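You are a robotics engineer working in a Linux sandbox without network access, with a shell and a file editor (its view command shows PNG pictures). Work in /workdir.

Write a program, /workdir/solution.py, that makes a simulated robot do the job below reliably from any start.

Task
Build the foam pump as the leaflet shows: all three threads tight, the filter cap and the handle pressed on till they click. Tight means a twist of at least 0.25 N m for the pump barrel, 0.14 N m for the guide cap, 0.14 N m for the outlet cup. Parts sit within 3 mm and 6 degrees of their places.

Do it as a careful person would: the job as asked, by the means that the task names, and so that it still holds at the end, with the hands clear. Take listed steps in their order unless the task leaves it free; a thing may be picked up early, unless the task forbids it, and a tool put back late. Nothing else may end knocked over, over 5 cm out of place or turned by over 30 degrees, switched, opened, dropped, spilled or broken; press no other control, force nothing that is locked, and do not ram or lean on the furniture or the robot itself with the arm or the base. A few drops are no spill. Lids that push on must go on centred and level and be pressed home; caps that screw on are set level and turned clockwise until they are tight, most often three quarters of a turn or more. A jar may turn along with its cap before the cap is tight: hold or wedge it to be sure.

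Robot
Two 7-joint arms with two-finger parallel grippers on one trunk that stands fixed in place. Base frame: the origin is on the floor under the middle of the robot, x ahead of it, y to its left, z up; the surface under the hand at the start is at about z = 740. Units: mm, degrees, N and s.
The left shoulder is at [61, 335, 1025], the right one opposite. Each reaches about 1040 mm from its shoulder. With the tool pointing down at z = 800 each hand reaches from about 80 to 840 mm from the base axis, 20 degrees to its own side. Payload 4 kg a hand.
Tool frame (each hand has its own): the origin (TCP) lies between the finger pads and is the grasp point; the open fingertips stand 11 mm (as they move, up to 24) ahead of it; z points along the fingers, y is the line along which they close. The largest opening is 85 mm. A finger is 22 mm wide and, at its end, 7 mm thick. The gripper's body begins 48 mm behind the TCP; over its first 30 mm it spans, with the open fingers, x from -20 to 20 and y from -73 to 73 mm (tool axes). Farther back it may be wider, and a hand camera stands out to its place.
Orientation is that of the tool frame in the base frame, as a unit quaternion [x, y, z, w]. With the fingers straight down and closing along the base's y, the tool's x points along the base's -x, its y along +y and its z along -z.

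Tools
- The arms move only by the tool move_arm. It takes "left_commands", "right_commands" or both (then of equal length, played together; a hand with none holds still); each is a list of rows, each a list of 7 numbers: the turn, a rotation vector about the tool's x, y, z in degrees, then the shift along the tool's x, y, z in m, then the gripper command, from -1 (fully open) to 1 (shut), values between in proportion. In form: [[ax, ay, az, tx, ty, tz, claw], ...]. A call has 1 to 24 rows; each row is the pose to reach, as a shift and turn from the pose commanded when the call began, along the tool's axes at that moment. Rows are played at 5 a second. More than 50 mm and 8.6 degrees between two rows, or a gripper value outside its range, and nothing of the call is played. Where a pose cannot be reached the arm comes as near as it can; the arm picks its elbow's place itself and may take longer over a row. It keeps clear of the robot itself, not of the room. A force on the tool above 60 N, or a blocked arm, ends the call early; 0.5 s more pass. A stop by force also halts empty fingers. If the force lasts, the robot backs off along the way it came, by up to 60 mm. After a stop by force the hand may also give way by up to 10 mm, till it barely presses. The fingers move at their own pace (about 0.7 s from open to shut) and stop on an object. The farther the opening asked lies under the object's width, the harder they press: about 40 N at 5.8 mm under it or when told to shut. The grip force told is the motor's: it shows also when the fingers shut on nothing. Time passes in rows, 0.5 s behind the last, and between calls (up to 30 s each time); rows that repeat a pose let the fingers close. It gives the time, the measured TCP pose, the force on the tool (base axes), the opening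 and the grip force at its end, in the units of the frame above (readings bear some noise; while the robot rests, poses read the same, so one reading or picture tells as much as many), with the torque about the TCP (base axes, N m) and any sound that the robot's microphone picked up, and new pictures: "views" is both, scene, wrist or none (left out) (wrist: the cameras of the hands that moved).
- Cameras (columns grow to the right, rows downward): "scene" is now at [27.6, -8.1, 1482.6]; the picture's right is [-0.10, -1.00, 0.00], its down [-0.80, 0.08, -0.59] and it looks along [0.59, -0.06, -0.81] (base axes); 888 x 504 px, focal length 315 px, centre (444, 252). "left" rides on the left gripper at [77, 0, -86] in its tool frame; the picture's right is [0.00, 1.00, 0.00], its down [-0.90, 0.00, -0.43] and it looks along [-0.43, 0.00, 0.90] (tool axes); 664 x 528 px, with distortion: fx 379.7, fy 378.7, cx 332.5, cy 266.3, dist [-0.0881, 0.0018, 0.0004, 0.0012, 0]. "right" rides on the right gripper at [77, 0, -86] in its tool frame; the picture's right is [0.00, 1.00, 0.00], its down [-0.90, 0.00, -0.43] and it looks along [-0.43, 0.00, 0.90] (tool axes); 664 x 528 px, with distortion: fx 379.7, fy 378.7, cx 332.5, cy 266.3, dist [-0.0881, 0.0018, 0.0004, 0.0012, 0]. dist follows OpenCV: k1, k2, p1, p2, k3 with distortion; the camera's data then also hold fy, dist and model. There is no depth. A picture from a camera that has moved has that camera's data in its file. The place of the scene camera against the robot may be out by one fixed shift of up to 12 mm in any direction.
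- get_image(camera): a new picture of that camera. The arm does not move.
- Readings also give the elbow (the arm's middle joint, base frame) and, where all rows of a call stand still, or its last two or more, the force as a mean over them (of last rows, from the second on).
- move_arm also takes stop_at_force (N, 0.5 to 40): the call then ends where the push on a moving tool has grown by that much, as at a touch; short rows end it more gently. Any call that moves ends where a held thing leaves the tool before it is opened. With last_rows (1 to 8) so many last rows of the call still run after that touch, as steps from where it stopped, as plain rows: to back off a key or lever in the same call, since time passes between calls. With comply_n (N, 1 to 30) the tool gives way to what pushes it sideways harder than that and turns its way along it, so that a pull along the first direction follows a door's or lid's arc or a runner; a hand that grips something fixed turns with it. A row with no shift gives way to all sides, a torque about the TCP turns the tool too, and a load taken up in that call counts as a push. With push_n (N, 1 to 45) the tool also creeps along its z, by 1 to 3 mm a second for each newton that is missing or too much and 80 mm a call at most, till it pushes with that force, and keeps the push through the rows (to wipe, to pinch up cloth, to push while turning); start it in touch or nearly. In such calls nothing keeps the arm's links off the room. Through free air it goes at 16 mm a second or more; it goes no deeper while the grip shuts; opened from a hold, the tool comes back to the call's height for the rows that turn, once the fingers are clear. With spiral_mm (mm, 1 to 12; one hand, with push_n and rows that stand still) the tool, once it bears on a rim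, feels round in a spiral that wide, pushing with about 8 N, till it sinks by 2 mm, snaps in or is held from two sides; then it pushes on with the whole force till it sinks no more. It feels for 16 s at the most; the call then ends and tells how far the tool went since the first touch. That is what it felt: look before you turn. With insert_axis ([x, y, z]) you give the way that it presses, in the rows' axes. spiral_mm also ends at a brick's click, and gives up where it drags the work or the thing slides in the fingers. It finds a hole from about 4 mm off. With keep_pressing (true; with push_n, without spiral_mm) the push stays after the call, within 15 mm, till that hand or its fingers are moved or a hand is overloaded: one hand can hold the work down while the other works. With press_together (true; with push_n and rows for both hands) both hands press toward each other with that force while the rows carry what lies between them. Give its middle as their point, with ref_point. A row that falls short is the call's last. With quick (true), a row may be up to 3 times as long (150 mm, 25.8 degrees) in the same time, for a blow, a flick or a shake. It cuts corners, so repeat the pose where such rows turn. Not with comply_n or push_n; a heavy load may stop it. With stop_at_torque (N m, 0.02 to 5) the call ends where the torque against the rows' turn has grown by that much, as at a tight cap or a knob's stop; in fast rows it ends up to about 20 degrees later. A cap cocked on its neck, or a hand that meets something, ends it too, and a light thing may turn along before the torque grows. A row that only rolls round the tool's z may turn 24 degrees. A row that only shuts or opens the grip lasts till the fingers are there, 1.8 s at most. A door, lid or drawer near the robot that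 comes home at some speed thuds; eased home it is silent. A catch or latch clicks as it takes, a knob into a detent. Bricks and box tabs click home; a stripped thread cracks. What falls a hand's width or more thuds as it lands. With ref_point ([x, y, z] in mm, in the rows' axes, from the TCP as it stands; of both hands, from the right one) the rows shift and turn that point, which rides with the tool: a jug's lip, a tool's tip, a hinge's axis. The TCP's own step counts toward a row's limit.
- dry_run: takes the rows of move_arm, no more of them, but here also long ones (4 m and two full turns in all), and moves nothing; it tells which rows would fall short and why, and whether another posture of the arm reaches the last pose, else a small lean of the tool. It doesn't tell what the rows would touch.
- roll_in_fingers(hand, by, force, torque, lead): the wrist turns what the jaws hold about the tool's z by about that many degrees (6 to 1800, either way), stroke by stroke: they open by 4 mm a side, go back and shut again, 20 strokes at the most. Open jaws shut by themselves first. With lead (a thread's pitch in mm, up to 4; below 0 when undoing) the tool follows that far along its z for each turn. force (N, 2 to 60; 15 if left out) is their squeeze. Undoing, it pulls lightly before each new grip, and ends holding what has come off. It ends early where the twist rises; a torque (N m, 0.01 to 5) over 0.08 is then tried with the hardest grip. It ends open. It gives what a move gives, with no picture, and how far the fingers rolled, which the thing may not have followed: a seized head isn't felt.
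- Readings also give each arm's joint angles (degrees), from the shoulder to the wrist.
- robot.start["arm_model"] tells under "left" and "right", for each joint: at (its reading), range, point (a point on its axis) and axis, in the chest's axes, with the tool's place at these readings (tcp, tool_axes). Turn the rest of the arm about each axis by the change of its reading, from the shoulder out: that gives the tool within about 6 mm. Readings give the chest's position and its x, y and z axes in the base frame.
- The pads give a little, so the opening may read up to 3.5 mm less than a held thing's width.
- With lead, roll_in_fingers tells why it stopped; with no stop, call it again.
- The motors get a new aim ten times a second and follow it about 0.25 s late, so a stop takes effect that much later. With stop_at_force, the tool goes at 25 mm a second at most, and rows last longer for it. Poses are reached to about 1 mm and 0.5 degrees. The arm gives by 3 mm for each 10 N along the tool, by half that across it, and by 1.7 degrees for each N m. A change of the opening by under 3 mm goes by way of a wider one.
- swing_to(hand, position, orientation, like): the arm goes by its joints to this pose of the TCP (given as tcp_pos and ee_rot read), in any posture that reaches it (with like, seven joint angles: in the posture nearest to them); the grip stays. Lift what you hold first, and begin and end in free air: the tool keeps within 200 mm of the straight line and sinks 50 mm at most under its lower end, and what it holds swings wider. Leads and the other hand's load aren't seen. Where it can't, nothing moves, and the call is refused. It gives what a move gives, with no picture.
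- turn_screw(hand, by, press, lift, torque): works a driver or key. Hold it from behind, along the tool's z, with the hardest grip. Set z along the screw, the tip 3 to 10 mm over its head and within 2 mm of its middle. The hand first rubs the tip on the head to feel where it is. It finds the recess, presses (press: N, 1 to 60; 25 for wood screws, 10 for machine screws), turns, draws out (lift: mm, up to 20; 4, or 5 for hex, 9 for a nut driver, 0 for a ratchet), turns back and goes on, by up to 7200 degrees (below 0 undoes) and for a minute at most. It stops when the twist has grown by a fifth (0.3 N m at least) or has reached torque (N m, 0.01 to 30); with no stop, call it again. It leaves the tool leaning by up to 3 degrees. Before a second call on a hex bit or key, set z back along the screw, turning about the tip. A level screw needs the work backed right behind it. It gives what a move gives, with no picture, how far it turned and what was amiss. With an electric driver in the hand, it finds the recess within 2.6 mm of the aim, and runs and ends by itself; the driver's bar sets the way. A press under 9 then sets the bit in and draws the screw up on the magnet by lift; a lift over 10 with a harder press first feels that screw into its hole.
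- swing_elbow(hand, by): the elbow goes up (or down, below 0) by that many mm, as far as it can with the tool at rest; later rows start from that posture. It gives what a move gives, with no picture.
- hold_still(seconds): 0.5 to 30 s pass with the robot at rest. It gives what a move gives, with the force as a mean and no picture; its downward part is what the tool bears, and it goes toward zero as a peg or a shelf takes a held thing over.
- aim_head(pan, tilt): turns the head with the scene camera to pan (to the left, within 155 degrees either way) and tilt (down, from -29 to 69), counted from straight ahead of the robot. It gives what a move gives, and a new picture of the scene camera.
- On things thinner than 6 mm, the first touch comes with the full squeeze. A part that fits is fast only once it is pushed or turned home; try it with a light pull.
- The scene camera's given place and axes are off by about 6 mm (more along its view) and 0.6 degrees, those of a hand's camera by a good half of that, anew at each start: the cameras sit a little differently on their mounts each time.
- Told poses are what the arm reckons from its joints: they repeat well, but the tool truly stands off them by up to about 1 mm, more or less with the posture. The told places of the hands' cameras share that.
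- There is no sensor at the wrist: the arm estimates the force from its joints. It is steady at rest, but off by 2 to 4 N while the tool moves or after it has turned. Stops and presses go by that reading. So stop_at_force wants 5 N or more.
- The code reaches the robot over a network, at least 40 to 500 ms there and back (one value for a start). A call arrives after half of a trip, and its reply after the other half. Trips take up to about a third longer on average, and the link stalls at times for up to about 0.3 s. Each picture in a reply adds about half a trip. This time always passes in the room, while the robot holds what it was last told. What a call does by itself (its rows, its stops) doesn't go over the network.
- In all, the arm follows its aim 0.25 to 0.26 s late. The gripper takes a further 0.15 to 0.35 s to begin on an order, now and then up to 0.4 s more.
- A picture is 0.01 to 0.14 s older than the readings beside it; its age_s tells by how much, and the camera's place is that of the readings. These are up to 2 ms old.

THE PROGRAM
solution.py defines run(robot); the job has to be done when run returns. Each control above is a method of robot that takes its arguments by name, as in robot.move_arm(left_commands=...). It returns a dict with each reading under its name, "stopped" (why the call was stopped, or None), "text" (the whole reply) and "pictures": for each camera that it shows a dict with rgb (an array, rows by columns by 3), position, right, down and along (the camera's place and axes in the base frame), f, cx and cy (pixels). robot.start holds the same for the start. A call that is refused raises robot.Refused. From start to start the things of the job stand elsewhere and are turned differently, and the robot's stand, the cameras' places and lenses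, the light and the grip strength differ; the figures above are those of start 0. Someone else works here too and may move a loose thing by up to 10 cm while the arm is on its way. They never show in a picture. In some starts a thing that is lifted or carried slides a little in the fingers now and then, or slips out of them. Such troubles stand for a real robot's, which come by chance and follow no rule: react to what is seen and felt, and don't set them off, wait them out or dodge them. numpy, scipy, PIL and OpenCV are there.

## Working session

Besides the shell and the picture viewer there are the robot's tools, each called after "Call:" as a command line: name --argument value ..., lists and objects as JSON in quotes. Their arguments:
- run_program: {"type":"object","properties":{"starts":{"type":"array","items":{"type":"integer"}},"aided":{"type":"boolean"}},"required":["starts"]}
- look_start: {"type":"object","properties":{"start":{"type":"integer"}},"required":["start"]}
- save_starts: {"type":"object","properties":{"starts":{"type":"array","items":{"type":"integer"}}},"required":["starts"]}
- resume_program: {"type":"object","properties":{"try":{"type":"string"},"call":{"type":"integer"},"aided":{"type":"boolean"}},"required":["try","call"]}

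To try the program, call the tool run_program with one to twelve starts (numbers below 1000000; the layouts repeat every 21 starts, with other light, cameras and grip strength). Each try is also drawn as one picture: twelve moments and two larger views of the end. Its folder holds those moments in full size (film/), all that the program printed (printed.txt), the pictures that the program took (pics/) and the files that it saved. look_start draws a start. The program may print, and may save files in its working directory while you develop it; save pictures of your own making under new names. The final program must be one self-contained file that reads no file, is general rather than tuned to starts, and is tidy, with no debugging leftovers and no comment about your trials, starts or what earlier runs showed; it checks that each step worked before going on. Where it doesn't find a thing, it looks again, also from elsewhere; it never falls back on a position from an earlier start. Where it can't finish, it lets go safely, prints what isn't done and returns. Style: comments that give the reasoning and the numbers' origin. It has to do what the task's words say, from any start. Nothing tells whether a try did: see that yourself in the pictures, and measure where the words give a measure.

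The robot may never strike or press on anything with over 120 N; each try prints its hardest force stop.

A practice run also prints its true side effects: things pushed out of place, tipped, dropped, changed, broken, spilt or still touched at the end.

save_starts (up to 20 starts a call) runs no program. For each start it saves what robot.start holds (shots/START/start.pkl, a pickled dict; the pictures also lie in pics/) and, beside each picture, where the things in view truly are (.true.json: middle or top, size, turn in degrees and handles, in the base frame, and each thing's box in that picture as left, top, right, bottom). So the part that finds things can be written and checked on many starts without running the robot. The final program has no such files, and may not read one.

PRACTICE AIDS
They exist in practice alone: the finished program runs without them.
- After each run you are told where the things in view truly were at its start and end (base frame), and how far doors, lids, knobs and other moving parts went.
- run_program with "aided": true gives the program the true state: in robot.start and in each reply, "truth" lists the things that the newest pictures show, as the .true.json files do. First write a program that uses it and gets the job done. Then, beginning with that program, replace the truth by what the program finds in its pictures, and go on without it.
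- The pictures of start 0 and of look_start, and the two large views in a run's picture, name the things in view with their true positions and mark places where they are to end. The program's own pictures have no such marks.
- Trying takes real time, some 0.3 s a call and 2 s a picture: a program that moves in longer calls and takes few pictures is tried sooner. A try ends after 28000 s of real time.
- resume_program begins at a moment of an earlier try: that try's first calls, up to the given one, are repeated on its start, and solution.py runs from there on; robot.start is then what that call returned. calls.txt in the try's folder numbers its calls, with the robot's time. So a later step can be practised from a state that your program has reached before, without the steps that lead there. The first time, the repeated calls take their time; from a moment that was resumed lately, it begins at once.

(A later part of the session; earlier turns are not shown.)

```bash
cd /workdir/dev; cat p3_vision.py p4_arm.py
```

```text
# ---------------------------------------------------------------------------------- pictures

TABLE = 740.0  # as told; it is measured at the start


def spots(step):
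    """A grid over all of the table that the arms can reach."""
    x, y = np.meshgrid(np.arange(260, 1000, step), np.arange(-600, 601, step), indexing="ij")
    return np.stack([x, y, np.full(x.shape, TABLE)], axis=-1)


def told_pose(picture):
    u, _, vt = np.linalg.svd(np.array([picture["right"], picture["down"], picture["along"]]).T)
    return pose(picture["position"], u @ vt)


class View:
    """One picture with its camera's pose. own: what rides with the camera and hides things."""

    def __init__(self, picture, camera, own=()):
        self.pose, self.own = camera, list(own)
        self.focal = np.array([picture["f"], picture.get("fy", picture["f"])])
        self.centre = np.array([picture["cx"], picture["cy"]])
        self.dist = np.array(picture.get("dist", np.zeros(5)), float)
        self.size = np.array(picture["rgb"].shape[1::-1])
        self.rgb = cv2.GaussianBlur(picture["rgb"].astype(np.float32), (0, 0), 0.7)
        self.slopes, self.colours = {}, {}

    @property
    def eye(self):
        return self.pose[:3, 3]

    def project(self, points):
        local = (points - self.eye) @ self.pose[:3, :3]
        depth = np.maximum(local[..., 2], 1.0)
        # Beyond 1.3 the lens polynomial would fold points back into the picture.
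        x, y = np.clip(local[..., 0] / depth, -1.6, 1.6), np.clip(local[..., 1] / depth, -1.3, 1.3)
        k1, k2, p1, p2, k3 = self.dist
        rr = x * x + y * y
        scale = 1 + rr * (k1 + rr * (k2 + rr * k3))
        bent = [x * scale + 2 * p1 * x * y + p2 * (rr + 2 * x * x), y * scale + p1 * (rr + 2 * y * y) + 2 * p2 * x * y]
        return np.stack(bent, axis=-1) * self.focal + self.centre

    def normals(self, points, directions):
        along = unit(self.project(points + 0.1 * directions) - self.project(points))
        return np.stack([along[..., 1], -along[..., 0]], axis=-1)

    def pixel_size(self, point):
        return length(point - self.eye) / self.focal[0]

    def sees(self, points, solid=()):
        pixels = self.project(points)
        seen = ((pixels > 3) & (pixels < self.size - 4)).all(axis=1)
        for shape, at in list(solid) + self.own:
            back = inverse(at)
            seen[seen] = ~shape.hides(carry(back, points[seen]), carry(back, self.eye))
        return seen

    def outline(self, solid, others=(), spacing=2.5):
        """The visible edge points of a solid and their directions; spacing is in pixels."""
        points, directions = [], []
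        for shape, at in solid:
            local, along = shape.edges(carry(inverse(at), self.eye), spacing * self.pixel_size(at[:3, 3]))
            points.append(carry(at, local))
            directions.append(along @ at[:3, :3].T)
        points, directions = np.vstack(points), np.vstack(directions)
        seen = self.sees(points, list(solid) + list(others))
        return points[seen], directions[seen]

    def colour(self, name):
        """For each pixel, from 0 to 1, whether it has this colour. The brighter half of the table,
        which is bare wood, stands in for white; that takes out the light and the camera's cast.
        White and dark things differ from its shadows only by standing out from their ground."""
        if not self.colours:
            table = spots(10).reshape(-1, 3)
            wood = sample(self.rgb, self.project(table[self.sees(table)]))
            wood = wood[wood.sum(axis=1).argsort()][len(wood) // 2:len(wood) * 4 // 5]
            red, green, blue = np.moveaxis(np.log((self.rgb + 8) / (np.median(wood, axis=0) + 8)), 2, 0)
            warm, leafy = red - blue, green - (red + blue) / 2
            grey = self.rgb.mean(axis=2)
            window = 2 * int(12 * self.focal[0] / (self.eye[2] - TABLE)) + 1  # 100 mm, at a quarter of the size
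            ground = cv2.resize(cv2.medianBlur(grey[::4, ::4].astype(np.uint8), window), grey.shape[::-1])
            light = np.log((grey + 8) / (ground.astype(np.float32) + 8))
            plain = ramp(warm, -0.75, -0.55) * ramp(warm, 0.25, 0.1) * ramp(np.abs(leafy), 0.14, 0.08)
            self.colours = {"blue": ramp(warm, -0.3, -0.6) * ramp(leafy, 0.2, 0.1),
                            "green": ramp(leafy, 0.04, 0.14) * ramp(warm, 0.05, -0.1),
                            "yellow": ramp(leafy, 0.04, 0.14) * ramp(warm, 0.1, 0.3),
                            "orange": ramp(warm, 0.32, 0.55) * ramp(np.abs(leafy), 0.2, 0.1),
                            "red": ramp(leafy, -0.1, -0.2) * ramp(warm, 0.1, 0.3),
                            "white": plain * ramp(light, 0.03, 0.15) * ramp(warm, 0.0, -0.08),
                            "dark": plain * ramp(light, -0.15, -0.4),
                            "slate": plain * ramp(warm, -0.05, -0.14) * ramp(red + green + blue, -0.3, -0.9)}
        return self.colours[name]

    def edge(self, pixels, normals, blur=0):
        """Strength of an edge with these normals: the colour's slope across it less that along it,
        relative to the brightness there, so that an edge counts alike in sun and shade."""
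        if blur not in self.slopes:
            rgb = cv2.GaussianBlur(self.rgb, (0, 0), blur) if blur else self.rgb
            level = cv2.GaussianBlur(rgb.mean(axis=2), (0, 0), 2 + blur)[..., None] + 25
            self.slopes[blur] = [cv2.Sobel(rgb, cv2.CV_32F, *order) * (1 + blur / 2) / (8 * level)
                                 for order in ((1, 0), (0, 1))]
        gx, gy = (sample(slope, pixels) for slope in self.slopes[blur])
        nx, ny = normals[..., :1], normals[..., 1:]
        return np.maximum(length(gx * nx + gy * ny) - length(gx * ny - gy * nx), 0)

    def sweep(self, points, shifts, measure):
        """For each shift of the points, the mean of a measure of their pixels. It is done in
        pieces, which keeps the memory small."""
        pieces = np.array_split(shifts, 1 + len(shifts) * len(points) // 50000)
        return np.concatenate([measure(self.project(points + piece[:, None])).mean(axis=1) for piece in pieces])

    def on_edges(self, points, directions, shifts, blur=0, faint=0.04):
        """For each shift of an outline, how well it meets edges, from 0 to 1. A faint one counts half."""
        normals = self.normals(points, directions)
        return self.sweep(points, shifts, lambda pixels: 1 - faint / (self.edge(pixels, normals, blur) + faint))

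    def on_colour(self, points, name, shifts):
        """For each shift of the points, the share of them that has this colour."""
        return self.sweep(points, shifts, functools.partial(sample, self.colour(name)))

    def match(self, points, directions, width):
        """For each point the clearest edge within some widths (pixels) along its normal."""
        pixels, normals = self.project(points), self.normals(points, directions)
        offsets = steps(3 * width, 0.5)
        edge = self.edge(pixels[:, None] + offsets[:, None] * normals[:, None], normals[:, None])
        before, here, after = edge[:, :-2], edge[:, 1:-1], edge[:, 2:]
        peak = here * (here > before) * (here >= after)
        best = (peak / (peak + 0.03) * np.exp(-0.5 * (offsets[1:-1] / width) ** 2)).argmax(axis=1)
        at = np.arange(len(points)), best
        bend = np.minimum(before[at] - 2 * here[at] + after[at], -1e-9)
        offset = offsets[best + 1] + np.clip(0.25 * (before[at] - after[at]) / bend, -0.5, 0.5)
        # Grain gives slopes of about 0.005; twice that is taken for an edge.
        weight = np.where(peak[at] > 0.01, peak[at] / (peak[at] + 0.02), 0)
        return pixels + offset[:, None] * normals, normals, weight


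def ramp(value, zero, one):
    return np.clip((value - zero) / (one - zero), 0, 1)


def sample(image, pixels):
    flat = pixels.reshape(-1, 2).astype(np.float32)
    padded = np.vstack([flat, np.zeros((1024 - len(flat) % 1024, 2), np.float32)]).reshape(-1, 1024, 2)
    values = cv2.remap(image, padded, None, cv2.INTER_LINEAR)
    return values.reshape(-1, *image.shape[2:])[:len(flat)].reshape(pixels.shape[:-1] + image.shape[2:])


def solve(misfit, start, spread, weight, width):
    """Robust least squares: misfit(x) is in pixels, and x is drawn to 0 with the given spread."""
    x, free = np.array(start, float), np.flatnonzero(spread)
    prior = 1 / np.asarray(spread, float)[free] ** 2
    error = misfit(x)
    slope = np.array([(misfit(x + 0.01 * np.eye(len(x))[i]) - error) / 0.01 for i in free]).T
    for _ in range(4):
        trust = weight / (1 + (error / (0.6 * width)) ** 2)
        step = -np.linalg.solve(slope.T @ (trust[:, None] * slope) + np.diag(prior),
                                slope.T @ (trust * error) + prior * x[free])
        x[free] += step
        error = error + slope @ step
    return x, error


def refine(views, solid, frame, spread, others=(), widths=(2.0, 1.4, 1.0)):
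    """Lay a solid (given in frame) on the pictures' edges by moving the frame along and about its
    own axes, as far as spread allows. Returns the frame and the share of the outline that fits."""
    x = np.zeros(6)
    for width in widths:
        now, seen = frame @ nudge(x), []
        for view in views:
            points, directions = view.outline(placed(solid, now), others)
            if len(points) >= 12:
                seen.append((view, carry(inverse(now), points), *view.match(points, directions, width)))
        if not seen:
            return frame, 0.0

        def misfit(trial):
            return np.concatenate([((view.project(carry(frame @ nudge(trial), points)) - pixels) * normals).sum(axis=1)
                                   for view, points, pixels, normals, _ in seen])

        weight = np.concatenate([entry[-1] for entry in seen])
        x, error = solve(misfit, x, spread, weight, width)
    return frame @ nudge(x), float(np.mean((weight > 0) & (np.abs(error) < 0.9)))


def search(views, solid, frame, shifts, others=(), blur=0):
    """How well the outline meets edges (0 to 1) for each shift of the frame, in base axes."""
    total, count = np.zeros(len(shifts)), 0
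    for view in views:
        points, directions = view.outline(placed(solid, frame), others, spacing=4 + blur)
        if len(points) >= 8:
            total += len(points) * view.on_edges(points, directions, shifts, blur)
            count += len(points)
    return total / max(count, 20)


def grid(reach, step, first=(1, 0, 0), second=(0, 1, 0)):
    a, b = np.meshgrid(steps(reach, step), steps(reach, step))
    near = np.hypot(a, b) <= reach + step / 2
    return a[near][:, None] * np.array(first, float) + b[near][:, None] * np.array(second, float)


def best_frame(views, solid, frames, shifts, others=(), blur=0, favour=1.0):
    """The best of the frames at its best shift, and its score. favour weighs the shifts."""
    scores = np.array([search(views, solid, frame, shifts, others, blur) for frame in frames]) * favour
    i, j = np.unravel_index(scores.argmax(), scores.shape)
    return shifted(frames[i], shifts[j]), float(scores[i, j])


def evidence(view, kind, at, others):
    """How surely a part is there, up to 1: its outline shows, and the edges of what it would hide do not."""
    solid = placed(kind.solid, at)
    points, directions = view.outline(solid, others)
    if len(points) < 12:
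        return 0.0
    total, count = clearness(view, points, directions).sum(), len(points)
    near = [other for other in others if gap([other], at[None, :3, 3]) < 3 * kind.shape.radius]
    if near:
        points, directions = view.outline(near, others)
        hidden = ~view.sees(points, solid)
        total -= clearness(view, points[hidden], directions[hidden]).sum() / 2
    return total / count


def tint(view, kind, at, others, shifts=np.zeros((1, 3))):
    """For each shift of a part, how far it has its colour; 1 if that cannot be seen. Shade and
    shine take some of the colour, so two fifths count as all."""
    coat = carry(at, kind.coat)
    coat = coat[view.sees(coat, others)]
    if len(coat) < 8:
        return np.ones(len(shifts))
    return ramp(view.on_colour(coat, kind.colour, shifts), 0, 0.4)


def clearness(view, points, directions):
    """The clearest edge within a pixel of each point, from 0 to 1."""
    normals = view.normals(points, directions)[:, None]
    edge = view.edge(view.project(points)[:, None] + steps(1, 0.5)[:, None] * normals, normals).max(axis=1)
    return edge / (edge + 0.04)


# The sharp edges of an open finger in the tool frame, as they show in the hand's camera: two of
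# the pad's inner face and four of its light flank.
FINGER_EDGES = np.array([
    [(-11, 42.8, -20), (-11, 42.8, 6)], [(-7, 42.6, 10.8), (7, 42.6, 10.8)],
    [(10.5, 44, 8.65), (10.5, 48.5, 8.65)], [(10.5, 45, -25.8), (10.5, 49, -25.8)],
    [(10.5, 49.7, -22), (10.5, 49.7, 7)], [(10.5, 44.45, -22), (10.5, 44.45, 7)]])


def calibrate(pictures, told):
    """A hand camera sits some millimetres off its told place on the hand. Find the place that lays
    the open fingers on their edges."""
    lines = [line(*(edge * (1, side, 1)), 0.7) for edge in FINGER_EDGES for side in (-1, 1)]
    points, directions = (np.vstack(column) for column in zip(*lines))
    views = [View(picture, told) for picture in pictures]
    lens = views[0]
    # In the camera's axes: across, down, and along the view, where it is off the most.
    shifts = np.array(list(itertools.product(steps(11, 0.7), steps(11, 0.7), steps(18, 1.5))))
    scores = sum(view.on_edges(points[::4], directions[::4], -shifts @ told[:3, :3].T, 1.5, faint=0.06) for view in views)
    x = np.r_[shifts[scores.argmax()], 0, 0, 0]
    for width in (2.5, 1.5, 1.0):
        for view in views:
            view.pose = told @ nudge(x)
        pixels, normals, weight = map(np.concatenate, zip(*(view.match(points, directions, width) for view in views)))

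        def misfit(trial):
            lens.pose = told @ nudge(trial)
            return ((np.tile(lens.project(points), (len(views), 1)) - pixels) * normals).sum(axis=1)

        # Points on one straight edge share their error, so each counts for little.
        x, _ = solve(misfit, x, [5, 5, 5, 0.25, 0.25, 0.25], 0.1 * weight, width)
    return told @ nudge(x)


# -------------------------------------------------------------------------------------- arms

OPEN = 85.0
WRIST = 310  # from the TCP back to the wrist's centre, by the arm's model
UPPER_ARM, FOREARM = 420, 315
REACH = UPPER_ARM + FOREARM - 13  # keeps the elbow bent


class Arm:
    """One arm: its readings, what it can reach, and its moves between poses of the base frame.
    held is the part in the fingers, and hold that part's pose in the tool frame.
    cramped: it has fallen short of a pose, so its joints may be in a bad posture."""

    def __init__(self, robot, name):
        self.robot, self.name, self.side = robot, name, 1 if name == "left" else -1
        self.shoulder = robot.start["chest position"] + np.array([61.0, 335.0 * self.side, 0.0])
        self.opening, self.held, self.hold = OPEN, None, None
        self.snapped, self.cramped = False, False
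        self.read(robot.start)
        self.aim = self.at
        self.camera = inverse(self.at) @ told_pose(robot.start["pictures"][name])

    def read(self, reply):
        self.reply = reply
        self.at = pose(reply[self.name + "_tcp_pos"], Rotation.from_quat(reply[self.name + "_ee_rot"]).as_matrix())
        self.width = reply[self.name + "_grip_width"]
        # A catch snaps as it takes and pops as it comes off.
        heard = str(reply.get("heard"))
        if "snap" in heard or "pop" in heard:
            self.snapped = heard.rfind("snap") > heard.rfind("pop")
        if self.held and ("left the tool" in str(reply["stopped"]) or self.width < self.held.kind.width - 6):
            self.held.lose(self.at[:3, 3], fell=True)
            self.held, self.aim = None, self.at
            raise Trouble("it slipped out of the fingers")

    def bearing(self, point):
        return heading(point - self.shoulder)

    def angles(self, tool):
        """Yaw, tilt and lean, the yaw counted on the side to which this wrist is free to turn."""
        yaw, tilt, lean = Rotation.from_matrix(tool[:3, :3] @ FINGERS_DOWN).as_euler("ZYX", degrees=True)
        return np.array([self.side * ((self.side * yaw + 70) % 360 - 70), tilt, lean])

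    def stretch(self, tool):
        return length(tool[:3, 3] - WRIST * tool[:3, 2] - self.shoulder)

    def reaches(self, tool):
        """The last joint is at its limit with the camera on the shoulder's side, so the yaw keeps
        15 degrees off that. A wrist within 330 mm of the shoulder would fold the arm up, and the
        wrist bends by 117 degrees at most."""
        wrist, span, yaw = tool[:3, 3] - WRIST * tool[:3, 2], self.stretch(tool), self.angles(tool)[0]
        if not 330 < span <= REACH + 0.1:
            return False
        bend = (np.arccos(unit(wrist - self.shoulder) @ tool[:3, 2])
                - np.arccos((span ** 2 + FOREARM ** 2 - UPPER_ARM ** 2) / (2 * span * FOREARM)))
        wound = self.side * (yaw - self.bearing(wrist))
        return np.degrees(bend) < 113 and 15 <= wound <= 300 and -50 < self.side * yaw < 275

    def within_reach(self, tool):
        """The pose, drawn level towards the shoulder as far as need be."""
        x, y, z = tool[:3, 3] - WRIST * tool[:3, 2] - self.shoulder
        excess = np.hypot(x, y) - np.sqrt(max(REACH ** 2 - z ** 2, 0))
        return shifted(tool, -max(excess, 0) * unit(np.array([x, y, 0.0])))

    def between(self, start, end):
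        """Poses from start to end, a row apart. 44 mm and 7.5 degrees keep under the rows' limits;
        a load goes slower, so that it is not flung should it slip."""
        first = self.angles(start)
        change = self.angles(end) - first
        if abs(change[0]) > 345:
            change[0] -= 360 * np.sign(change[0])
        shift = end[:3, 3] - start[:3, 3]
        count = 1 + int(max(length(shift) / (22 if self.held else 44), length(change) / 7.5))
        return [pose(start[:3, 3] + t * shift, attitude(*(first + t * change))) for t in np.arange(1, count + 1) / count]

    def play(self, poses, **options):
        """Run through the poses, 24 to a call. False if the arm was stopped or fell short."""
        claw = float(np.clip(1 - 2 * self.opening / OPEN, -1, 1))
        for first in range(0, len(poses), 24):
            moves = [inverse(self.aim) @ tool for tool in poses[first:first + 24]]
            rows = [[*Rotation.from_matrix(move[:3, :3]).as_rotvec(degrees=True), *move[:3, 3] / 1000, claw]
                    for move in moves]
            self.read(self.robot.move_arm(**{self.name + "_commands": np.array(rows).tolist()}, **options))
            short = any("out of reach" in key for key in self.reply)
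            whole, self.cramped = not (short or self.reply["stopped"]), self.cramped or short
            self.aim = poses[first:first + 24][-1] if whole and "push_n" not in options else self.at
            if not whole:
                return False
        return True

    def feel_down(self, tool):
        """Go straight to a pose at 12 mm a second, until something pushes back with 7 N."""
        count = 1 + int(length(tool[:3, 3] - self.aim[:3, 3]) / 2.5)
        way = [shifted(tool, share * (self.aim - tool)[:3, 3]) for share in np.linspace(1, 0, count + 1)[1:]]
        return self.play(way + way[-1:], stop_at_force=7)

    def glide(self, *corners, **options):
        """Move through free air and come to rest. Rows count from the pose last commanded, which
        is not told; the reading scatters round it by 0.3 mm, so the reckoning moves halfway to it."""
        poses = [self.aim]
        for corner in corners:
            for waypoint in self.between(poses[-1], corner):
                poses += self.between(poses[-1], self.within_reach(waypoint))
        if not self.play(poses[1:] + poses[-1:], **options):
            raise Trouble(f"the {self.name} arm did not get there: {self.reply['stopped'] or 'out of reach'}")
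        off = inverse(self.aim) @ self.at
        share = 0.5 if length(off[:3, 3]) < 1.3 else 0.9
        self.aim = self.aim @ nudge(share * np.r_[off[:3, 3], Rotation.from_matrix(off[:3, :3]).as_rotvec(degrees=True)])

    def settle(self, tool):
        """Go to a pose as exactly as the joints allow: they do not follow steps under 0.5 mm."""
        for _ in range(3):
            if length((self.at - tool)[:3, 3] / (0.6, 0.6, 1.2)) < 1:
                return
            self.glide(tool)

    def swing(self, tool):
        """Go by the joints to the usual posture, elbow up and out, whichever way the wrist is wound."""
        self.read(self.robot.swing_to(hand=self.name, position=tool[:3, 3].tolist(), like=[-15, 10, -35, 83, 6, 90, 150],
                                      orientation=Rotation.from_matrix(tool[:3, :3]).as_quat().tolist()))
        self.aim, self.cramped = self.at, False

    def grip(self, opening):
        self.opening = opening
        self.play([self.aim])

    def roll(self, by, torque):
        """Screw what stands between the fingers. How far they rolled, and whether the twist was reached."""
        self.read(self.robot.roll_in_fingers(hand=self.name, by=by, force=15, torque=torque, lead=PITCH if by > 0 else -PITCH))
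        self.aim, self.opening = self.at, self.width
        return abs(self.reply["fingers rolled"]), "rose to the torque" in str(self.reply["stopped"])

    def look(self):
        """A picture with the readings of the same moment."""
        self.glide(views="wrist")
        return View(self.reply["pictures"][self.name], self.at @ self.camera, placed(hand_solid(self.width), self.at))

    def load(self):
        """What it holds, as a solid."""
        return placed(self.held.kind.solid, self.at @ self.hold) if self.held else []

    def cloud(self):
        """Points over the hand and what it holds, in the tool frame."""
        if self.held is None:
            return hand_cloud(round(self.opening))
        return np.vstack([hand_cloud(round(self.held.kind.width)), carry(self.hold, self.held.kind.shape.skin(8))])
```

```bash
cd /workdir/dev; cat p5_bench.py
```

```text
# --------------------------------------------------------------------------------- the bench

LOW, HIGH = FILTER_CAP.shape.height + 5, PISTON.shape.height + 20  # over the small parts; over all


class Bench:
    """What is known of the things on the table, and the hands' ways over them.
    doubts: the ground on which a tall part may stand that could not be seen at its place."""

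    def __init__(self, robot):
        self.robot, self.arms = robot, [Arm(robot, "left"), Arm(robot, "right")]
        self.parts = leaflet_steps()
        self.table, self.base, self.board, self.leaflet = TABLE, None, None, []
        self.parked, self.head, self.doubts = set(), None, []

    def pump(self):
        """The base with all that is fitted to it."""
        return placed(BASE, self.base) + [(part.kind.shape, part.at) for part in self.parts if part.fitted]

    def obstacles(self, but=None):
        fixtures = [placed(solid, at) for solid, at in ((BASE, self.base), (BOARD, self.board)) if at is not None]
        parts = [(part.kind.shape, part.at) for part in self.parts
                 if part.at is not None and part is not getattr(but, "itself", None)]
        return sum(fixtures, []) + parts + self.leaflet

    def floor(self, points, things):
        """The height of the table, or of those of the things that stand upright, under each point."""
        roofs = [at[2, 3] + shape.roof(carry(inverse(at), points)) for shape, at in things if slant(at) < 6]
        return np.max([np.full(len(points), self.table)] + roofs, axis=0)

    def above(self, arm, tool, least=0):
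        """The pose, raised till the hand and its load are 12 mm off all that is known, and that
        much over the table."""
        cloud, obstacles = arm.cloud(), self.obstacles(arm.held) + (self.doubts if least else [])
        lift = max(self.table + least - carry(tool, cloud)[:, 2].min(), 0)
        while lift < 300 and gap(obstacles, carry(arm.within_reach(shifted(tool, UP * lift)), cloud)) < 12:
            lift += 6
        return shifted(tool, UP * lift)

    def travel(self, arm, tool):
        """Up, across and down, with the other arm out of the way. An empty hand crosses above the
        tallest part, wherever that may have been put meanwhile. A load is carried low, from where
        a fall does least harm: just over the height of the small parts, and up over what is known."""
        for other in self.arms:
            if other is not arm and other not in self.parked:
                self.park(other)
        self.parked.discard(arm)
        near = length(tool[:2, 3] - arm.aim[:2, 3]) < 70 and length(arm.angles(tool) - arm.angles(arm.aim)) < 20
        least = 0 if near else LOW if arm.held else HIGH
        way = [arm.aim] + arm.between(arm.aim, tool)
        heights = maximum_filter1d([self.above(arm, waypoint, least)[2, 3] for waypoint in way], 3)
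        way = [shifted(waypoint, UP * (z - waypoint[2, 3])) for waypoint, z in zip(way, heights)]
        # The arm runs a row behind, so the two corners are repeated or they would be cut.
        arm.glide(way[0], *way, way[-1], tool)

    def park(self, arm):
        """High up at the near corner of the table."""
        others = set(self.parked)
        self.parked = set(self.arms)
        self.travel(arm, pose((380, 520 * arm.side, self.table + 360), attitude(50 * arm.side)))
        self.parked = others | {arm}

    def unwind(self, arm):
        """Go up, as a swing can sink by 50 mm, and bring the joints back to their usual posture."""
        point = np.r_[arm.aim[:2, 3], self.table + 340]
        high = arm.within_reach(pose(point, attitude(arm.bearing(point) + 55 * arm.side)))
        arm.play(arm.between(arm.aim, pose(high[:3, 3], attitude(arm.angles(arm.aim)[0]))))
        if arm.at[2, 3] < self.table + HIGH + 70:
            raise Trouble(f"the {arm.name} arm cannot rise")
        arm.swing(high)

    def move_base(self, frame):
        for part in self.parts:
            if part.seated:
                part.at = frame @ inverse(self.base) @ part.at
        self.base = frame


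# ----------------------------------------------------------------------------- finding things

# Parts give an evidence of 0.6 to 0.85. From afar, other things and shadows may give up to 0.5;
# from near by, where the place is known, the bare table gives under 0.2.
SIGHTED, PRESENT = 0.5, 0.38
SIDES = (35, 125, 215)  # yaws to look from, counted from the shoulder's side


class Finder(Bench):
    def patches(self, views, colour, coat, ways, others, room, anywhere=False):
        """Poses, in any of these ways and with that much room, at which the colour fills a coat of
        points: on the table, or anywhere also on the plate and the board. The best filled come first."""
        field = spots(4)
        flat = field.reshape(-1, 3)
        flat[:, 2] = self.floor(flat, [(shape, at) for shape, at in others if shape in (PLATE, PLANK)])
        standing = [(shape, at) for shape, at in others if shape not in (PLATE, PLANK)]
        free = (gaps(standing, flat + 8 * UP) > room) & (anywhere | (flat[:, 2] == self.table))
        seen = [free & view.sees(flat + 8 * UP, others) for view in views]
        coat = coat[np.linspace(0, len(coat) - 1, 23).astype(int)]
        found = []
        for way in ways:
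            way = shifted(way, -carry(way, coat).mean(axis=0) * (1, 1, 0))
            share = np.zeros(len(flat))
            for view, visible in zip(views, seen):
                share[visible] += view.on_colour(carry(way, coat), colour, flat[visible])
            share = cv2.GaussianBlur((share / np.maximum(sum(seen), 1)).reshape(field.shape[:2]), (0, 0), 0.7)
            peaks = np.flatnonzero((share == maximum_filter(share, 5)) & (share > 0.08))
            peaks = peaks[np.argsort(-share.flat[peaks])][:max(3, 20 // len(ways))]
            found += [(share.flat[i], shifted(way, flat[i])) for i in peaks]
        return [at for _, at in sorted(found, key=lambda entry: -entry[0])]

    def judge(self, views, kind, guesses, others):
        """The best of the guesses at a part's pose, and the evidence for it, colour included. From afar
        the cameras disagree by up to 10 mm, so each view shifts a guess for itself; the nearer counts more."""
        shifts, tried = grid(11, 1.2), []
        for guess in guesses:
            skin = carry(guess, kind.shape.skin(8))
            weights = np.array([view.sees(skin, others).mean() / view.pixel_size(skin[0]) ** 2 for view in views])
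            useful = np.flatnonzero(weights > weights.max() / 8)
            fits = [best_frame([view], kind.solid, [guess], shifts, others, favour=tint(view, kind, guess, others, shifts))
                    for view in (views[i] for i in useful)]
            if fits:
                # A quarter of a part seen from 400 mm weighs 0.2; less than that is too little to go by.
                weights = weights[useful] / max(weights[useful].sum(), 0.2)
                tried.append((weights @ [score for _, score in fits], weights, useful, [at for at, _ in fits]))
        best = (0, None)
        for _, weights, useful, poses in sorted(tried, key=lambda entry: -entry[0])[:12]:
            scores = weights * [evidence(views[i], kind, at, others) * tint(views[i], kind, at, others)[0]
                                for i, at in zip(useful, poses)]
            best = max(best, (scores.sum(), poses[scores.argmax()]), key=lambda entry: entry[0])
        return best

    def sight(self, views, part):
        """Place a part at the best of the patches of its colour, if it shows there. One that fell
        may lie in any way."""
        if part.kind is SEAL and not part.fell and self.sight_board(views, part):
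            return True
        kind, others = part.kind, self.obstacles(part)
        ways, room, guesses = kind.ways() if part.fell else [pose()], min(kind.width / 2, 12) - 3, []
        for group in ([way for way in ways if not askew(way)], [way for way in ways if askew(way)]):
            guesses += [guess for guess in self.patches(views, kind.colour, kind.coat, group, others, room, part.fell)
                        if all(length((kind.middle(guess) - place)[:2]) > 15 for place in part.mistaken)][:100]
        score, at = self.judge(views, kind, guesses, others)
        note("sight", kind.name, score, at, part=part)
        part.at = at if score > SIGHTED else None
        return part.at is not None

    def sight_board(self, views, seal):
        """Find the seal at the rails' height, and the board under it."""
        before, self.board = self.board, None
        others = self.obstacles(seal)
        score, at = self.judge(views, SEAL, self.patches(views, SEAL.colour, SEAL.coat, [pose(UP * RAIL_TOP)], others, 25), others)
        self.board = before
        if score < SIGHTED:
            return False
        frames = turned(shifted(at, -UP * RAIL_TOP), range(0, 360, 2))
        view = min(views, key=lambda view: view.pixel_size(at[:3, 3]) / (view.sees(carry(at, SEAL.coat), others).mean() + 0.01))
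        board, fit = best_frame([view], BOARD, frames, grid(4.5, 1.5), others + placed(SEAL.solid, at))
        note("sight", SEAL.name, score, at, fit, part=seal)
        if fit < 0.27:
            return False
        self.board, seal.at = board, shifted(pose(board[:3, 3]), UP * RAIL_TOP)
        return True

    def sight_base(self, views):
        """Find the slate plate round the middle station, then its yaw, then which end is which."""
        others, station, found = self.leaflet, [(STATIONS[MIDDLE], pose())], []
        guesses = self.patches(views, "slate", Turned.circle(42, PLATE_TOP, 5)[0], [pose()], others, 40, anywhere=True)
        for view in views:
            centres = [best_frame([view], station, [pose((*guess[:2, 3], self.table))], grid(30, 1.5), others) for guess in guesses]
            for centre, score in sorted(centres, key=lambda entry: -entry[1])[:2]:
                frame, _ = best_frame([view], BASE, turned(centre, range(0, 360, 3)), grid(2, 2), others, blur=1)
                for frame in turned(frame, (0, 180)):
                    frame, fit = refine([view], BASE, frame, [3, 3, 0, 0, 0, 3], others)
                    whole = view.sees(carry(frame, PLATE.edges(None, 5)[0] + 3 * UP), others).mean()
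                    found.append((fit * min(whole / 0.8, 1), frame))
        fit, frame = max(found, key=lambda entry: entry[0], default=(0, None))
        note("sight base", fit, frame)
        if fit < 0.42:
            return False
        self.move_base(frame)
        return True

    def look_at(self, place, arms, wound, height):
        """A view of a place from that height, with the camera turned so far from the shoulder's side.
        The camera sees best what is 40 mm beyond the TCP."""
        point = np.r_[place[:2], self.table + height]
        arm = min(arms, key=lambda arm: length(arm.shoulder - point))
        axes = attitude(max(arm.side * arm.bearing(point) + wound, -40) * arm.side)
        if arm.held is None:
            arm.opening = OPEN
        self.travel(arm, self.above(arm, pose(point + 40 * axes[:, 0], axes)))
        view = arm.look()
        view.own += arm.load()
        return view

    def look_round(self, sight, near, arms):
        """Look over a thing's last place from three sides, then all over the table from two, till
        sight succeeds with the latest views."""
        places = [(x, y) for y in (390, 130, -130, -390) for x in (450, 720)]
        stops = [(near, wound) for wound in SIDES if near is not None]
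        views = []
        for place, wound in stops + [(place, wound) for wound in (35, 150) for place in places]:
            views = views[-2:] + [self.look_at(place, arms, wound, 230)]
            if sight(views):
                return True
        return False

    def find(self, part):
        return self.look_round(lambda views: self.sight(views, part) and (not part.fell or self.locate(part)),
                               part.last, self.arms)

    def locate(self, part):
        """Place a part that fell from three close views, or note that it is not where it seemed to be."""
        middle = part.kind.middle(part.at)
        views = [self.look_at(middle, self.arms, wound, 100 + part.kind.shape.height) for wound in SIDES]
        if not self.measure_fallen(part, views):
            part.mistaken.append(middle)
            return False
        part.seated = part.on_seat(self.base)
        return True

    def measure_fallen(self, part, views):
        """Place a part that fell, within 26 mm of where it was sighted. It may lean on something, so
        it is tried in every attitude, lowered onto what is there, wherever that carries it on all sides."""
        kind, others, middle = part.kind, self.obstacles(part), part.kind.middle(part.at)
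        # Heights round it, a millimetre apart; slopes are taken back by as much, so that it can lie close by.
        ground = middle + np.stack(np.meshgrid(steps(100, 1), steps(100, 1), [0]), axis=-1).reshape(-1, 3)
        relief = minimum_filter(self.floor(ground, others).reshape(201, 201), 3).astype(np.float32)
        skin = np.vstack([kind.shape.skin(6), kind.shape.edges(UP, 4)[0]])

        def lowered(at, shifts):
            """The shifts, with the heights at which it touches, and by how much it could rock there."""
            points = carry(at, skin)
            rise = sample(relief, (points - middle + shifts[:, None])[..., :2] + 100) - points[:, 2]
            level = (points - points.mean(axis=0)) @ turn(heading(at[:3, 2]))[:, :2]
            sides = [rise[:, half > -2].max(axis=1) for half in np.c_[level, -level].T]
            return np.c_[shifts[:, :2], np.max(sides, axis=0)], np.ptp(sides, axis=0)

        tried, found = [], []
        for axes in kind.shape.attitudes(90 if kind.either_way else 180):
            at = kind.about(middle, axes)
            shifts, rock = lowered(at, grid(26, 2))
            shifts = shifts[(rock < 6) & (shifts[:, 2] < 30)]
            if len(shifts):
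                colour = np.mean([tint(view, kind, at, (), shifts) for view in views], axis=0)
                tried.append(best_frame(views, kind.solid, [at], shifts, blur=2, favour=0.6 + 0.4 * colour))
        for at, _ in sorted(tried, key=lambda entry: -entry[1])[:16]:
            frame = pose(kind.middle(at))
            solid = placed(kind.solid, inverse(frame) @ at)
            frame, fit = refine(views, solid, frame, [3, 3, 3, 6, 6, 6], others, (4, 2.5, 1.5, 1))
            at = frame @ solid[0][1]
            weights = np.array([view.sees(carry(at, skin), others).mean() for view in views])
            scores = [evidence(view, kind, at, others) * (0.7 + 0.3 * tint(view, kind, at, others)[0]) for view in views]
            # A pose loses 2 % for each millimetre by which it would float, sink in or rock.
            at = kind.at_rest(at)
            shifts, rock = lowered(at, grid(1.5, 1.5))
            amiss = length(shifts) + rock
            score = (weights @ scores / max(weights.sum(), 1) + fit) / 2 * (1 - 0.02 * amiss.min())
            # A cap upside down shows all the rims of an upright one and more, so longer outlines count more.
            extent = sum(len(view.outline(placed(kind.solid, at), others)[0]) for view in views)
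            found.append(((score - 0.45) * extent, score, shifted(at, shifts[amiss.argmin()])))
        _, score, at = max(found, key=lambda entry: entry[0], default=(0, 0, None))
        note("fallen", kind.name, score, at, part=part, fit=score, view=views[-1], solid=placed(kind.solid, at) if found else None, others=others)
        part.at = at if score > SIGHTED else None
        return part.at is not None

    def measure(self, part, view):
        """Place a part that lies within 14 mm of where it is thought to be. False if it is not there."""
        kind, others, shifts = part.kind, self.obstacles(part), grid(14, 0.8)
        frame = pose(kind.middle(part.at))
        solid = placed(kind.solid, inverse(frame) @ part.at)
        # Its shadow has an outline too, so its colour counts, but little: the hand may shade it.
        frame, _ = best_frame([view], solid, [frame], shifts, others, favour=0.8 + 0.2 * tint(view, kind, part.at, others, shifts))
        frame, fit = refine([view], solid, frame, [2, 2, 0, 0, 0, 2 * askew(part.at)], others)
        at = frame @ solid[0][1]
        score = evidence(view, kind, at, others)
        note("measure", kind.name, score, at, part=part, fit=fit, view=view, solid=placed(kind.solid, at), others=others)
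        if score < PRESENT:
            return False
        part.at = at
        return True

    def measure_seated(self, part, view):
        """Place a part that is on its seat: upright at any height, or else cocked. False if it is not
        there. A cocked outline is free enough to snap to the seat's own rims, so it is marked down."""
        kind, seat, others = part.kind, part.seat(self.base), self.obstacles(part)
        found = []
        for tilts, shifts, free, trust in (([0], steps(1.5, 0.25)[:, None] * UP, [0.4, 0.4, 1, 0, 0, 0], 1),
                                           ([9, 20], grid(4, 1), [2, 2, 2, 3, 3, 0], 0.87)):
            at, _ = best_frame([view], kind.solid, part.perches(self.base, tilts), shifts, others)
            at, fit = refine([view], kind.solid, at, free, others)
            found.append((trust * evidence(view, kind, at, others) * (0.7 + 0.3 * tint(view, kind, at, others)[0]), at))
            note("seated", kind.name, found[-1][0], inverse(seat) @ at, part=part, fit=fit, view=view, solid=placed(kind.solid, at), others=others, at=at)
            if kind is MARBLE or found[0][0] > SIGHTED and (at - seat)[2, 3] < part.slack + HOME:
                break
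        score, part.at = max(found, key=lambda entry: entry[0])
        return score > PRESENT

    def measure_base(self, view, others, height=0.0):
        """Place the base, and with it all that is fitted, if it is within 8 mm of its last place."""
        solid = placed(self.pump(), inverse(self.base))
        frame, _ = best_frame([view], solid, turned(self.base, steps(4.5, 1.5)), grid(8, 1), others)
        frame, fit = refine([view], solid, frame, [2, 2, height, 0, 0, 1.5], others)
        note("base", frame, fit=fit, view=view, solid=placed(solid, frame), others=others)
        if fit < 0.35:
            return False
        self.move_base(frame)
        return True

    def missed(self, view, but):
        """The loose parts that a view should show in full, and does not."""
        gone = []
        for part in self.parts:
            if part.at is not None and part is not but and not part.seated:
                others = self.obstacles(part)
                if view.sees(carry(part.at, part.kind.shape.skin(8)), others).mean() > 0.95:
                    _, score = best_frame([view], part.kind.solid, [part.at], grid(14, 1), others)
                    note("neighbour", part.kind.name, score, quiet=score > 0.35)
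                    gone += [part] * (score < 0.25)
        return gone

    def check_tall(self, view, but):
        """Someone may have moved a tall part by 100 mm, into the way of a load. Unless this view or
        the head's shows it at its place, loads are lifted over all that ground."""
        views, self.doubts = [view, View(self.robot.get_image(camera="scene")["pictures"]["scene"], self.head)], []
        for part in self.parts:
            if part.at is None or part.seated or part is but or top(part.solid()) < self.table + LOW:
                continue
            kind, others = part.kind, self.obstacles(part)
            poses = [best_frame([view], kind.solid, [part.at], grid(10, 1), others)[0] for view in views]
            scores = [evidence(view, kind, at, others) * tint(view, kind, at, others)[0] for view, at in zip(views, poses)]
            note("tall", kind.name, scores, [length((at - part.at)[:3, 3]) for at in poses], part=part)
            if max(scores) < SIGHTED:
                skin = carry(part.at, kind.shape.skin(8))
                self.doubts.append((Block(skin.min(axis=0) - (100, 100, 0), skin.max(axis=0) + (100, 100, 0)), pose()))

    def survey(self):
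        """Calibrate the hands' cameras and find everything, from high above."""
        shots, views = {}, []
        for arm in self.arms:
            shots[arm] = [(arm.reply["pictures"][arm.name], arm.at)]
            arm.swing(pose((420, 260 * arm.side, self.table + 390), attitude(5 * arm.side)))
        for arm in self.arms:
            for tool in (arm.aim, pose((600, 280 * arm.side, self.table + 360), attitude(15 * arm.side, -15))):
                arm.glide(tool)
                arm.look()
                shots[arm].append((arm.reply["pictures"][arm.name], arm.at))
            self.park(arm)
            arm.camera = calibrate([picture for picture, _ in shots[arm]], arm.camera)
            views += [View(picture, at @ arm.camera, placed(hand_solid(OPEN), at)) for picture, at in shots[arm]]
        scene = self.sight_leaflet(views)
        if not (self.sight_base(views) or self.look_round(self.sight_base, None, self.arms)):
            raise Trouble("the base is nowhere to be seen")
        # From near by, the base's size in the picture tells the table's height.
        if self.measure_base(self.look_at(self.base[:3, 3], self.arms, SIDES[0], 170), [], height=3):
            self.table = self.base[2, 3]
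        # What is found cannot be taken for something else, so the plainest parts come first.
        for part in sorted(self.parts, key=lambda part: (part.kind in (PISTON, FILTER), -part.kind.shape.radius)):
            self.sight(views, part)
        for part in self.parts:
            if part.at is None:
                self.find(part)
        # The head's camera is up to 25 mm off its told place; all that is now known puts it right.
        things = self.obstacles()[:-len(LEAFLET)]
        frame, _ = best_frame([scene], things, [pose()], grid(36, 1.5), blur=1)
        frame, fit = refine([scene], things, frame, [10, 10, 10, 0.6, 0.6, 0.6])
        note("head", frame, fit=fit, view=scene, solid=placed(things, frame))
        self.head = inverse(frame) @ scene.pose

    def sight_leaflet(self, views):
        """Find the leaflet at the back of the table with the head's camera, whose view is returned.
        The hands' views correct the place."""
        for pan in (0, 25, -25):
            picture = self.robot.aim_head(pan=pan, tilt=50)["pictures"]["scene"]
            scene = View(picture, told_pose(picture))
            frame, score = best_frame([scene], SHEET, turned(pose((850, 0, self.table)), steps(24, 4)), grid(300, 7), blur=2)
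            note("leaflet", score, frame)
            if score > SIGHTED:
                frame, _ = best_frame([scene] + views, SHEET, turned(frame, steps(4, 1)), grid(30, 2), blur=1)
                self.leaflet = placed(LEAFLET, frame)
                return scene
        raise Trouble("the leaflet, which the hands must keep clear of, is nowhere to be seen")
```

```bash
cd /workdir/dev; cat p6_plan.py
```

```text
# --------------------------------------------------------------------------------- the grips

ROOM, LEAST_ROOM = 18, 7  # the fingers come down so much wider than the part; less where it is hemmed in
TILTS = (0, -10, 10, -19, 19, -27, 30, -35, 45, 55, 70)  # beyond -35 the camera would meet the table


@functools.cache
def holds(kind, tilt):
    """Poses of a part in the tool frame with the tool tilted against its axis, the firmest first.
    The hold's middle may move towards a corner of the pads, to keep that corner off something,
    and at worst to the middle of the part."""
    axes = attitude(0, tilt)
    places = sorted(itertools.product((0, -4, 4, -7, 7), np.arange(kind.depth, 1.4, -1.0)),
                    key=lambda place: 0.4 * abs(place[0]) - place[1])
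    return np.array([inverse(pose(UP * height - axes @ (across, 0, finger_tip(kind.width) - depth), axes))
                     for height in (kind.grip, kind.shape.height / 2) for across, depth in places])


def tool_for(foot, yaw, lie, hold):
    """The tool's pose, at this yaw, that puts the held part's foot there with its axis tilted by lie."""
    return pose(foot, turn(yaw, lie)) @ inverse(hold)


def way_out(tool):
    """A step away from a grip that rises by 1 mm: as steep as can be without crossing a finger's plane."""
    way = UP - tool[2, 1] * tool[:3, 1]
    return way / way[2]


# A way to come at a part. frame: the part's pose, spun so that the fingers close along its y.
# tilt: the tool's against the part's axis. room: how much wider than the part the fingers open.
Grasp = collections.namedtuple("Grasp", "cost arm frame tilt room")

# A way to move a part: the tool's pose for the grip, and how it is put down. No foot stands for its seat.
Plan = collections.namedtuple("Plan", "arm tool room yaw foot lie", defaults=(None, 0))


class Planner(Finder):
    def clear(self, tool, opening, obstacles, margin=3.5):
        """Whether the hand is free of the table and all things, also on the last of its way down."""
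        cloud = carry(tool, hand_cloud(round(opening)))
        return cloud[:, 2].min() > self.table and gap(obstacles, np.vstack([cloud, cloud + 25 * way_out(tool)])) > margin

    def grasps(self, part, arms):
        """All ways to come at a part, the easiest first: upright, near the shoulder, with the wrist little
        wound, and unlike any that has failed. The fingers close across its axis, and within 35 degrees of level."""
        kind, found = part.kind, []
        for frame in turned(pose(part.at[:3, 3], turn(heading(part.at[:3, 2]), slant(part.at))), range(0, 360, 15)):
            lean, lie = np.degrees([np.arcsin(np.clip(frame[2, 1], -1, 1)), np.arctan2(-frame[2, 0], frame[2, 2])])
            tilts = {*TILTS, np.clip(round(lie), min(TILTS), max(TILTS))} if abs(lean) < 35 else ()
            for arm, tilt in itertools.product(arms, sorted(tilts)):
                against = round(wrapped(tilt - lie))
                tool = frame @ inverse(holds(kind, against)[0])
                if arm.reaches(tool) and arm.reaches(shifted(tool, 40 * UP)):
                    alike = sum(plan.arm is arm and np.trace(plan.tool[:3, :3].T @ tool[:3, :3]) > 2.8 for plan in part.failed)
                    cost = (abs(tilt) + 1.5 * abs(lean) + 30 * alike
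                            + (arm.stretch(tool) + abs(arm.side * arm.angles(tool)[0] - 30)) / 25)
                    found += [Grasp(cost, arm, frame, against, ROOM), Grasp(cost + 50, arm, frame, against, LEAST_ROOM)]
        return sorted(found, key=lambda grasp: grasp.cost)

    def grasp_pose(self, part, grasp, obstacles, rest=None):
        """The tool's pose and the hold of a grasp that is free, and that keeps the fingertips off
        the table also with the part set down in rest."""
        width, options = part.kind.width, holds(part.kind, grasp.tilt)
        if rest is not None:
            options = options[[lowest_corner(rest @ inverse(hold), width) > 0.9 for hold in options]]
        tools = grasp.frame @ inverse(options)
        tips = np.array([carry(tool, np.r_[tip_corners(width), tip_corners(width + grasp.room)]) for tool in tools]).reshape(-1, 3)
        free = (tips[:, 2] > self.floor(tips, obstacles) + 0.9).reshape(-1, 16).all(axis=1)
        margin = 3.5 if grasp.room == ROOM else 0.9
        for tool, hold in zip(tools[free][:8], options[free]):
            if (self.clear(tool, width + grasp.room, obstacles, margin)
                    and gap(obstacles, carry(tool, hand_cloud(round(width)))) > min(margin, 1.5)
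                    and gap(part.solid(), carry(tool, hand_cloud(round(width + grasp.room)))) > min(margin, 3)):
                return tool, hold
        return None, None

    def yaw_at(self, arm, part, hold, near, foot=None, lie=0):
        """A yaw at which the arm reaches that place, else the part's seat, with the hand clear."""
        obstacles, options = self.obstacles(part), []
        rise, rim = (part.rise + 21, part.rim + 4) if foot is None else (30, 0)
        for yaw in arm.side * np.arange(-45, 275, 15):
            tool = tool_for(part.seat(self.base)[:3, 3] if foot is None else foot, yaw, lie, hold)
            if arm.reaches(tool) and arm.reaches(shifted(tool, rise * UP)):
                options.append((abs(yaw - near) / 15 + max(arm.stretch(tool) - 600, 0) / 15, yaw, tool))
        for _, yaw, tool in sorted(options, key=lambda option: option[0]):
            lift = max(self.table + rim - lowest_corner(tool, part.kind.width), 0)
            if self.clear(shifted(tool, lift * UP), part.kind.width + 12, obstacles):
                return yaw
        return None

    def plan_fit(self, part, arms):
        """Straight into the seat. The part goes in upright also from a tilted tool, which reaches
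        farther; the seal is too flat to be held so."""
        limit = 5 if part.kind is SEAL else 30 if part.kind is MARBLE else 19
        obstacles, hopeless = self.obstacles(part), set()
        for grasp in self.grasps(part, arms):
            if abs(grasp.tilt) > limit or (grasp.arm, grasp.tilt) in hopeless:
                continue
            tool, hold = self.grasp_pose(part, grasp, obstacles)
            if tool is not None:
                yaw = self.yaw_at(grasp.arm, part, hold, grasp.arm.angles(tool)[0])
                if yaw is not None:
                    return Plan(grasp.arm, tool, grasp.room, yaw)
                hopeless.add((grasp.arm, grasp.tilt))
        return None

    def free_spots(self, part, room):
        """Bare places on the table, those first that lie on the part's way to the base."""
        places = np.array([(x, y, self.table) for x in range(340, 761, 30) for y in range(-420, 421, 30)], float)
        bare = gaps(self.obstacles(part), places + 8 * UP)
        way = length(places - part.at[:3, 3]) + 1.2 * length(places - self.base[:3, 3]) - 4 * np.minimum(bare, room + 60)
        return [places[i] for i in way.argsort() if bare[i] > room]

    def plan_rest(self, part, arms, rest, useful, count):
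        """To one of the first so many free spots, in this pose of rest, so that it is then useful."""
        kind, obstacles, options = part.kind, self.obstacles(part), []
        places = self.free_spots(part, kind.shape.radius + 45)[:count]
        for grasp, lie in itertools.product(self.grasps(part, arms), (slant(rest), -slant(rest))[:1 + askew(rest)]):
            after = wrapped(grasp.tilt + lie)
            if abs(after) < 76:
                options.append((grasp.cost + abs(after) / 2, grasp, lie))

        @functools.cache
        def serves(i, yaw, lie):
            at = pose(places[i] + rest[:3, 3], turn(yaw, lie))
            return gap(obstacles, carry(at, kind.shape.skin(8))) > 15 and useful(part.moved_to(at))

        hopeless = set()
        for _, grasp, lie in sorted(options, key=lambda option: option[0]):
            arm, sort = grasp.arm, (grasp.arm, grasp.tilt // 5, lie)
            if sort in hopeless:
                continue
            tool, hold = self.grasp_pose(part, grasp, obstacles, pose(rest[:3, 3], turn(0, lie)))
            if tool is None:
                continue
            for (i, place), by in itertools.product(enumerate(places), (0, 90, -90) if lie else [0]):
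                yaw = self.yaw_at(arm, part, hold, arm.angles(tool)[0] + by, place + rest[:3, 3], lie)
                if yaw is not None and serves(i, yaw if lie else 0, lie):
                    return Plan(arm, tool, grasp.room, yaw, place + rest[:3, 3], lie)
            hopeless.add(sort)
        return None

    def plan_stand(self, part, arms, count=60):
        """Upright, where an arm can take it on to its seat."""
        return self.plan_rest(part, arms, pose(), lambda moved: self.plan_fit(moved, self.arms), count)

    def plan(self, part, arms, aside):
        """The shortest way towards its seat. The tool can turn a part by about 100 degrees, so one
        that is upside down, or lies badly, is first laid on its side where it can be stood up."""
        side = min(part.kind.shape.rests(), key=lambda rest: abs(slant(rest) - 90))
        plan = not aside and self.plan_fit(part, arms) or self.plan_stand(part, arms)
        if plan is None and askew(side):
            plan = self.plan_rest(part, arms, side, lambda moved: self.plan_stand(moved, self.arms, 8), 8)
        if plan is None:
            part.lose(part.at[:3, 3], fell=True)
            raise Trouble("no hand can get at it where it seems to be")
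        return plan
```

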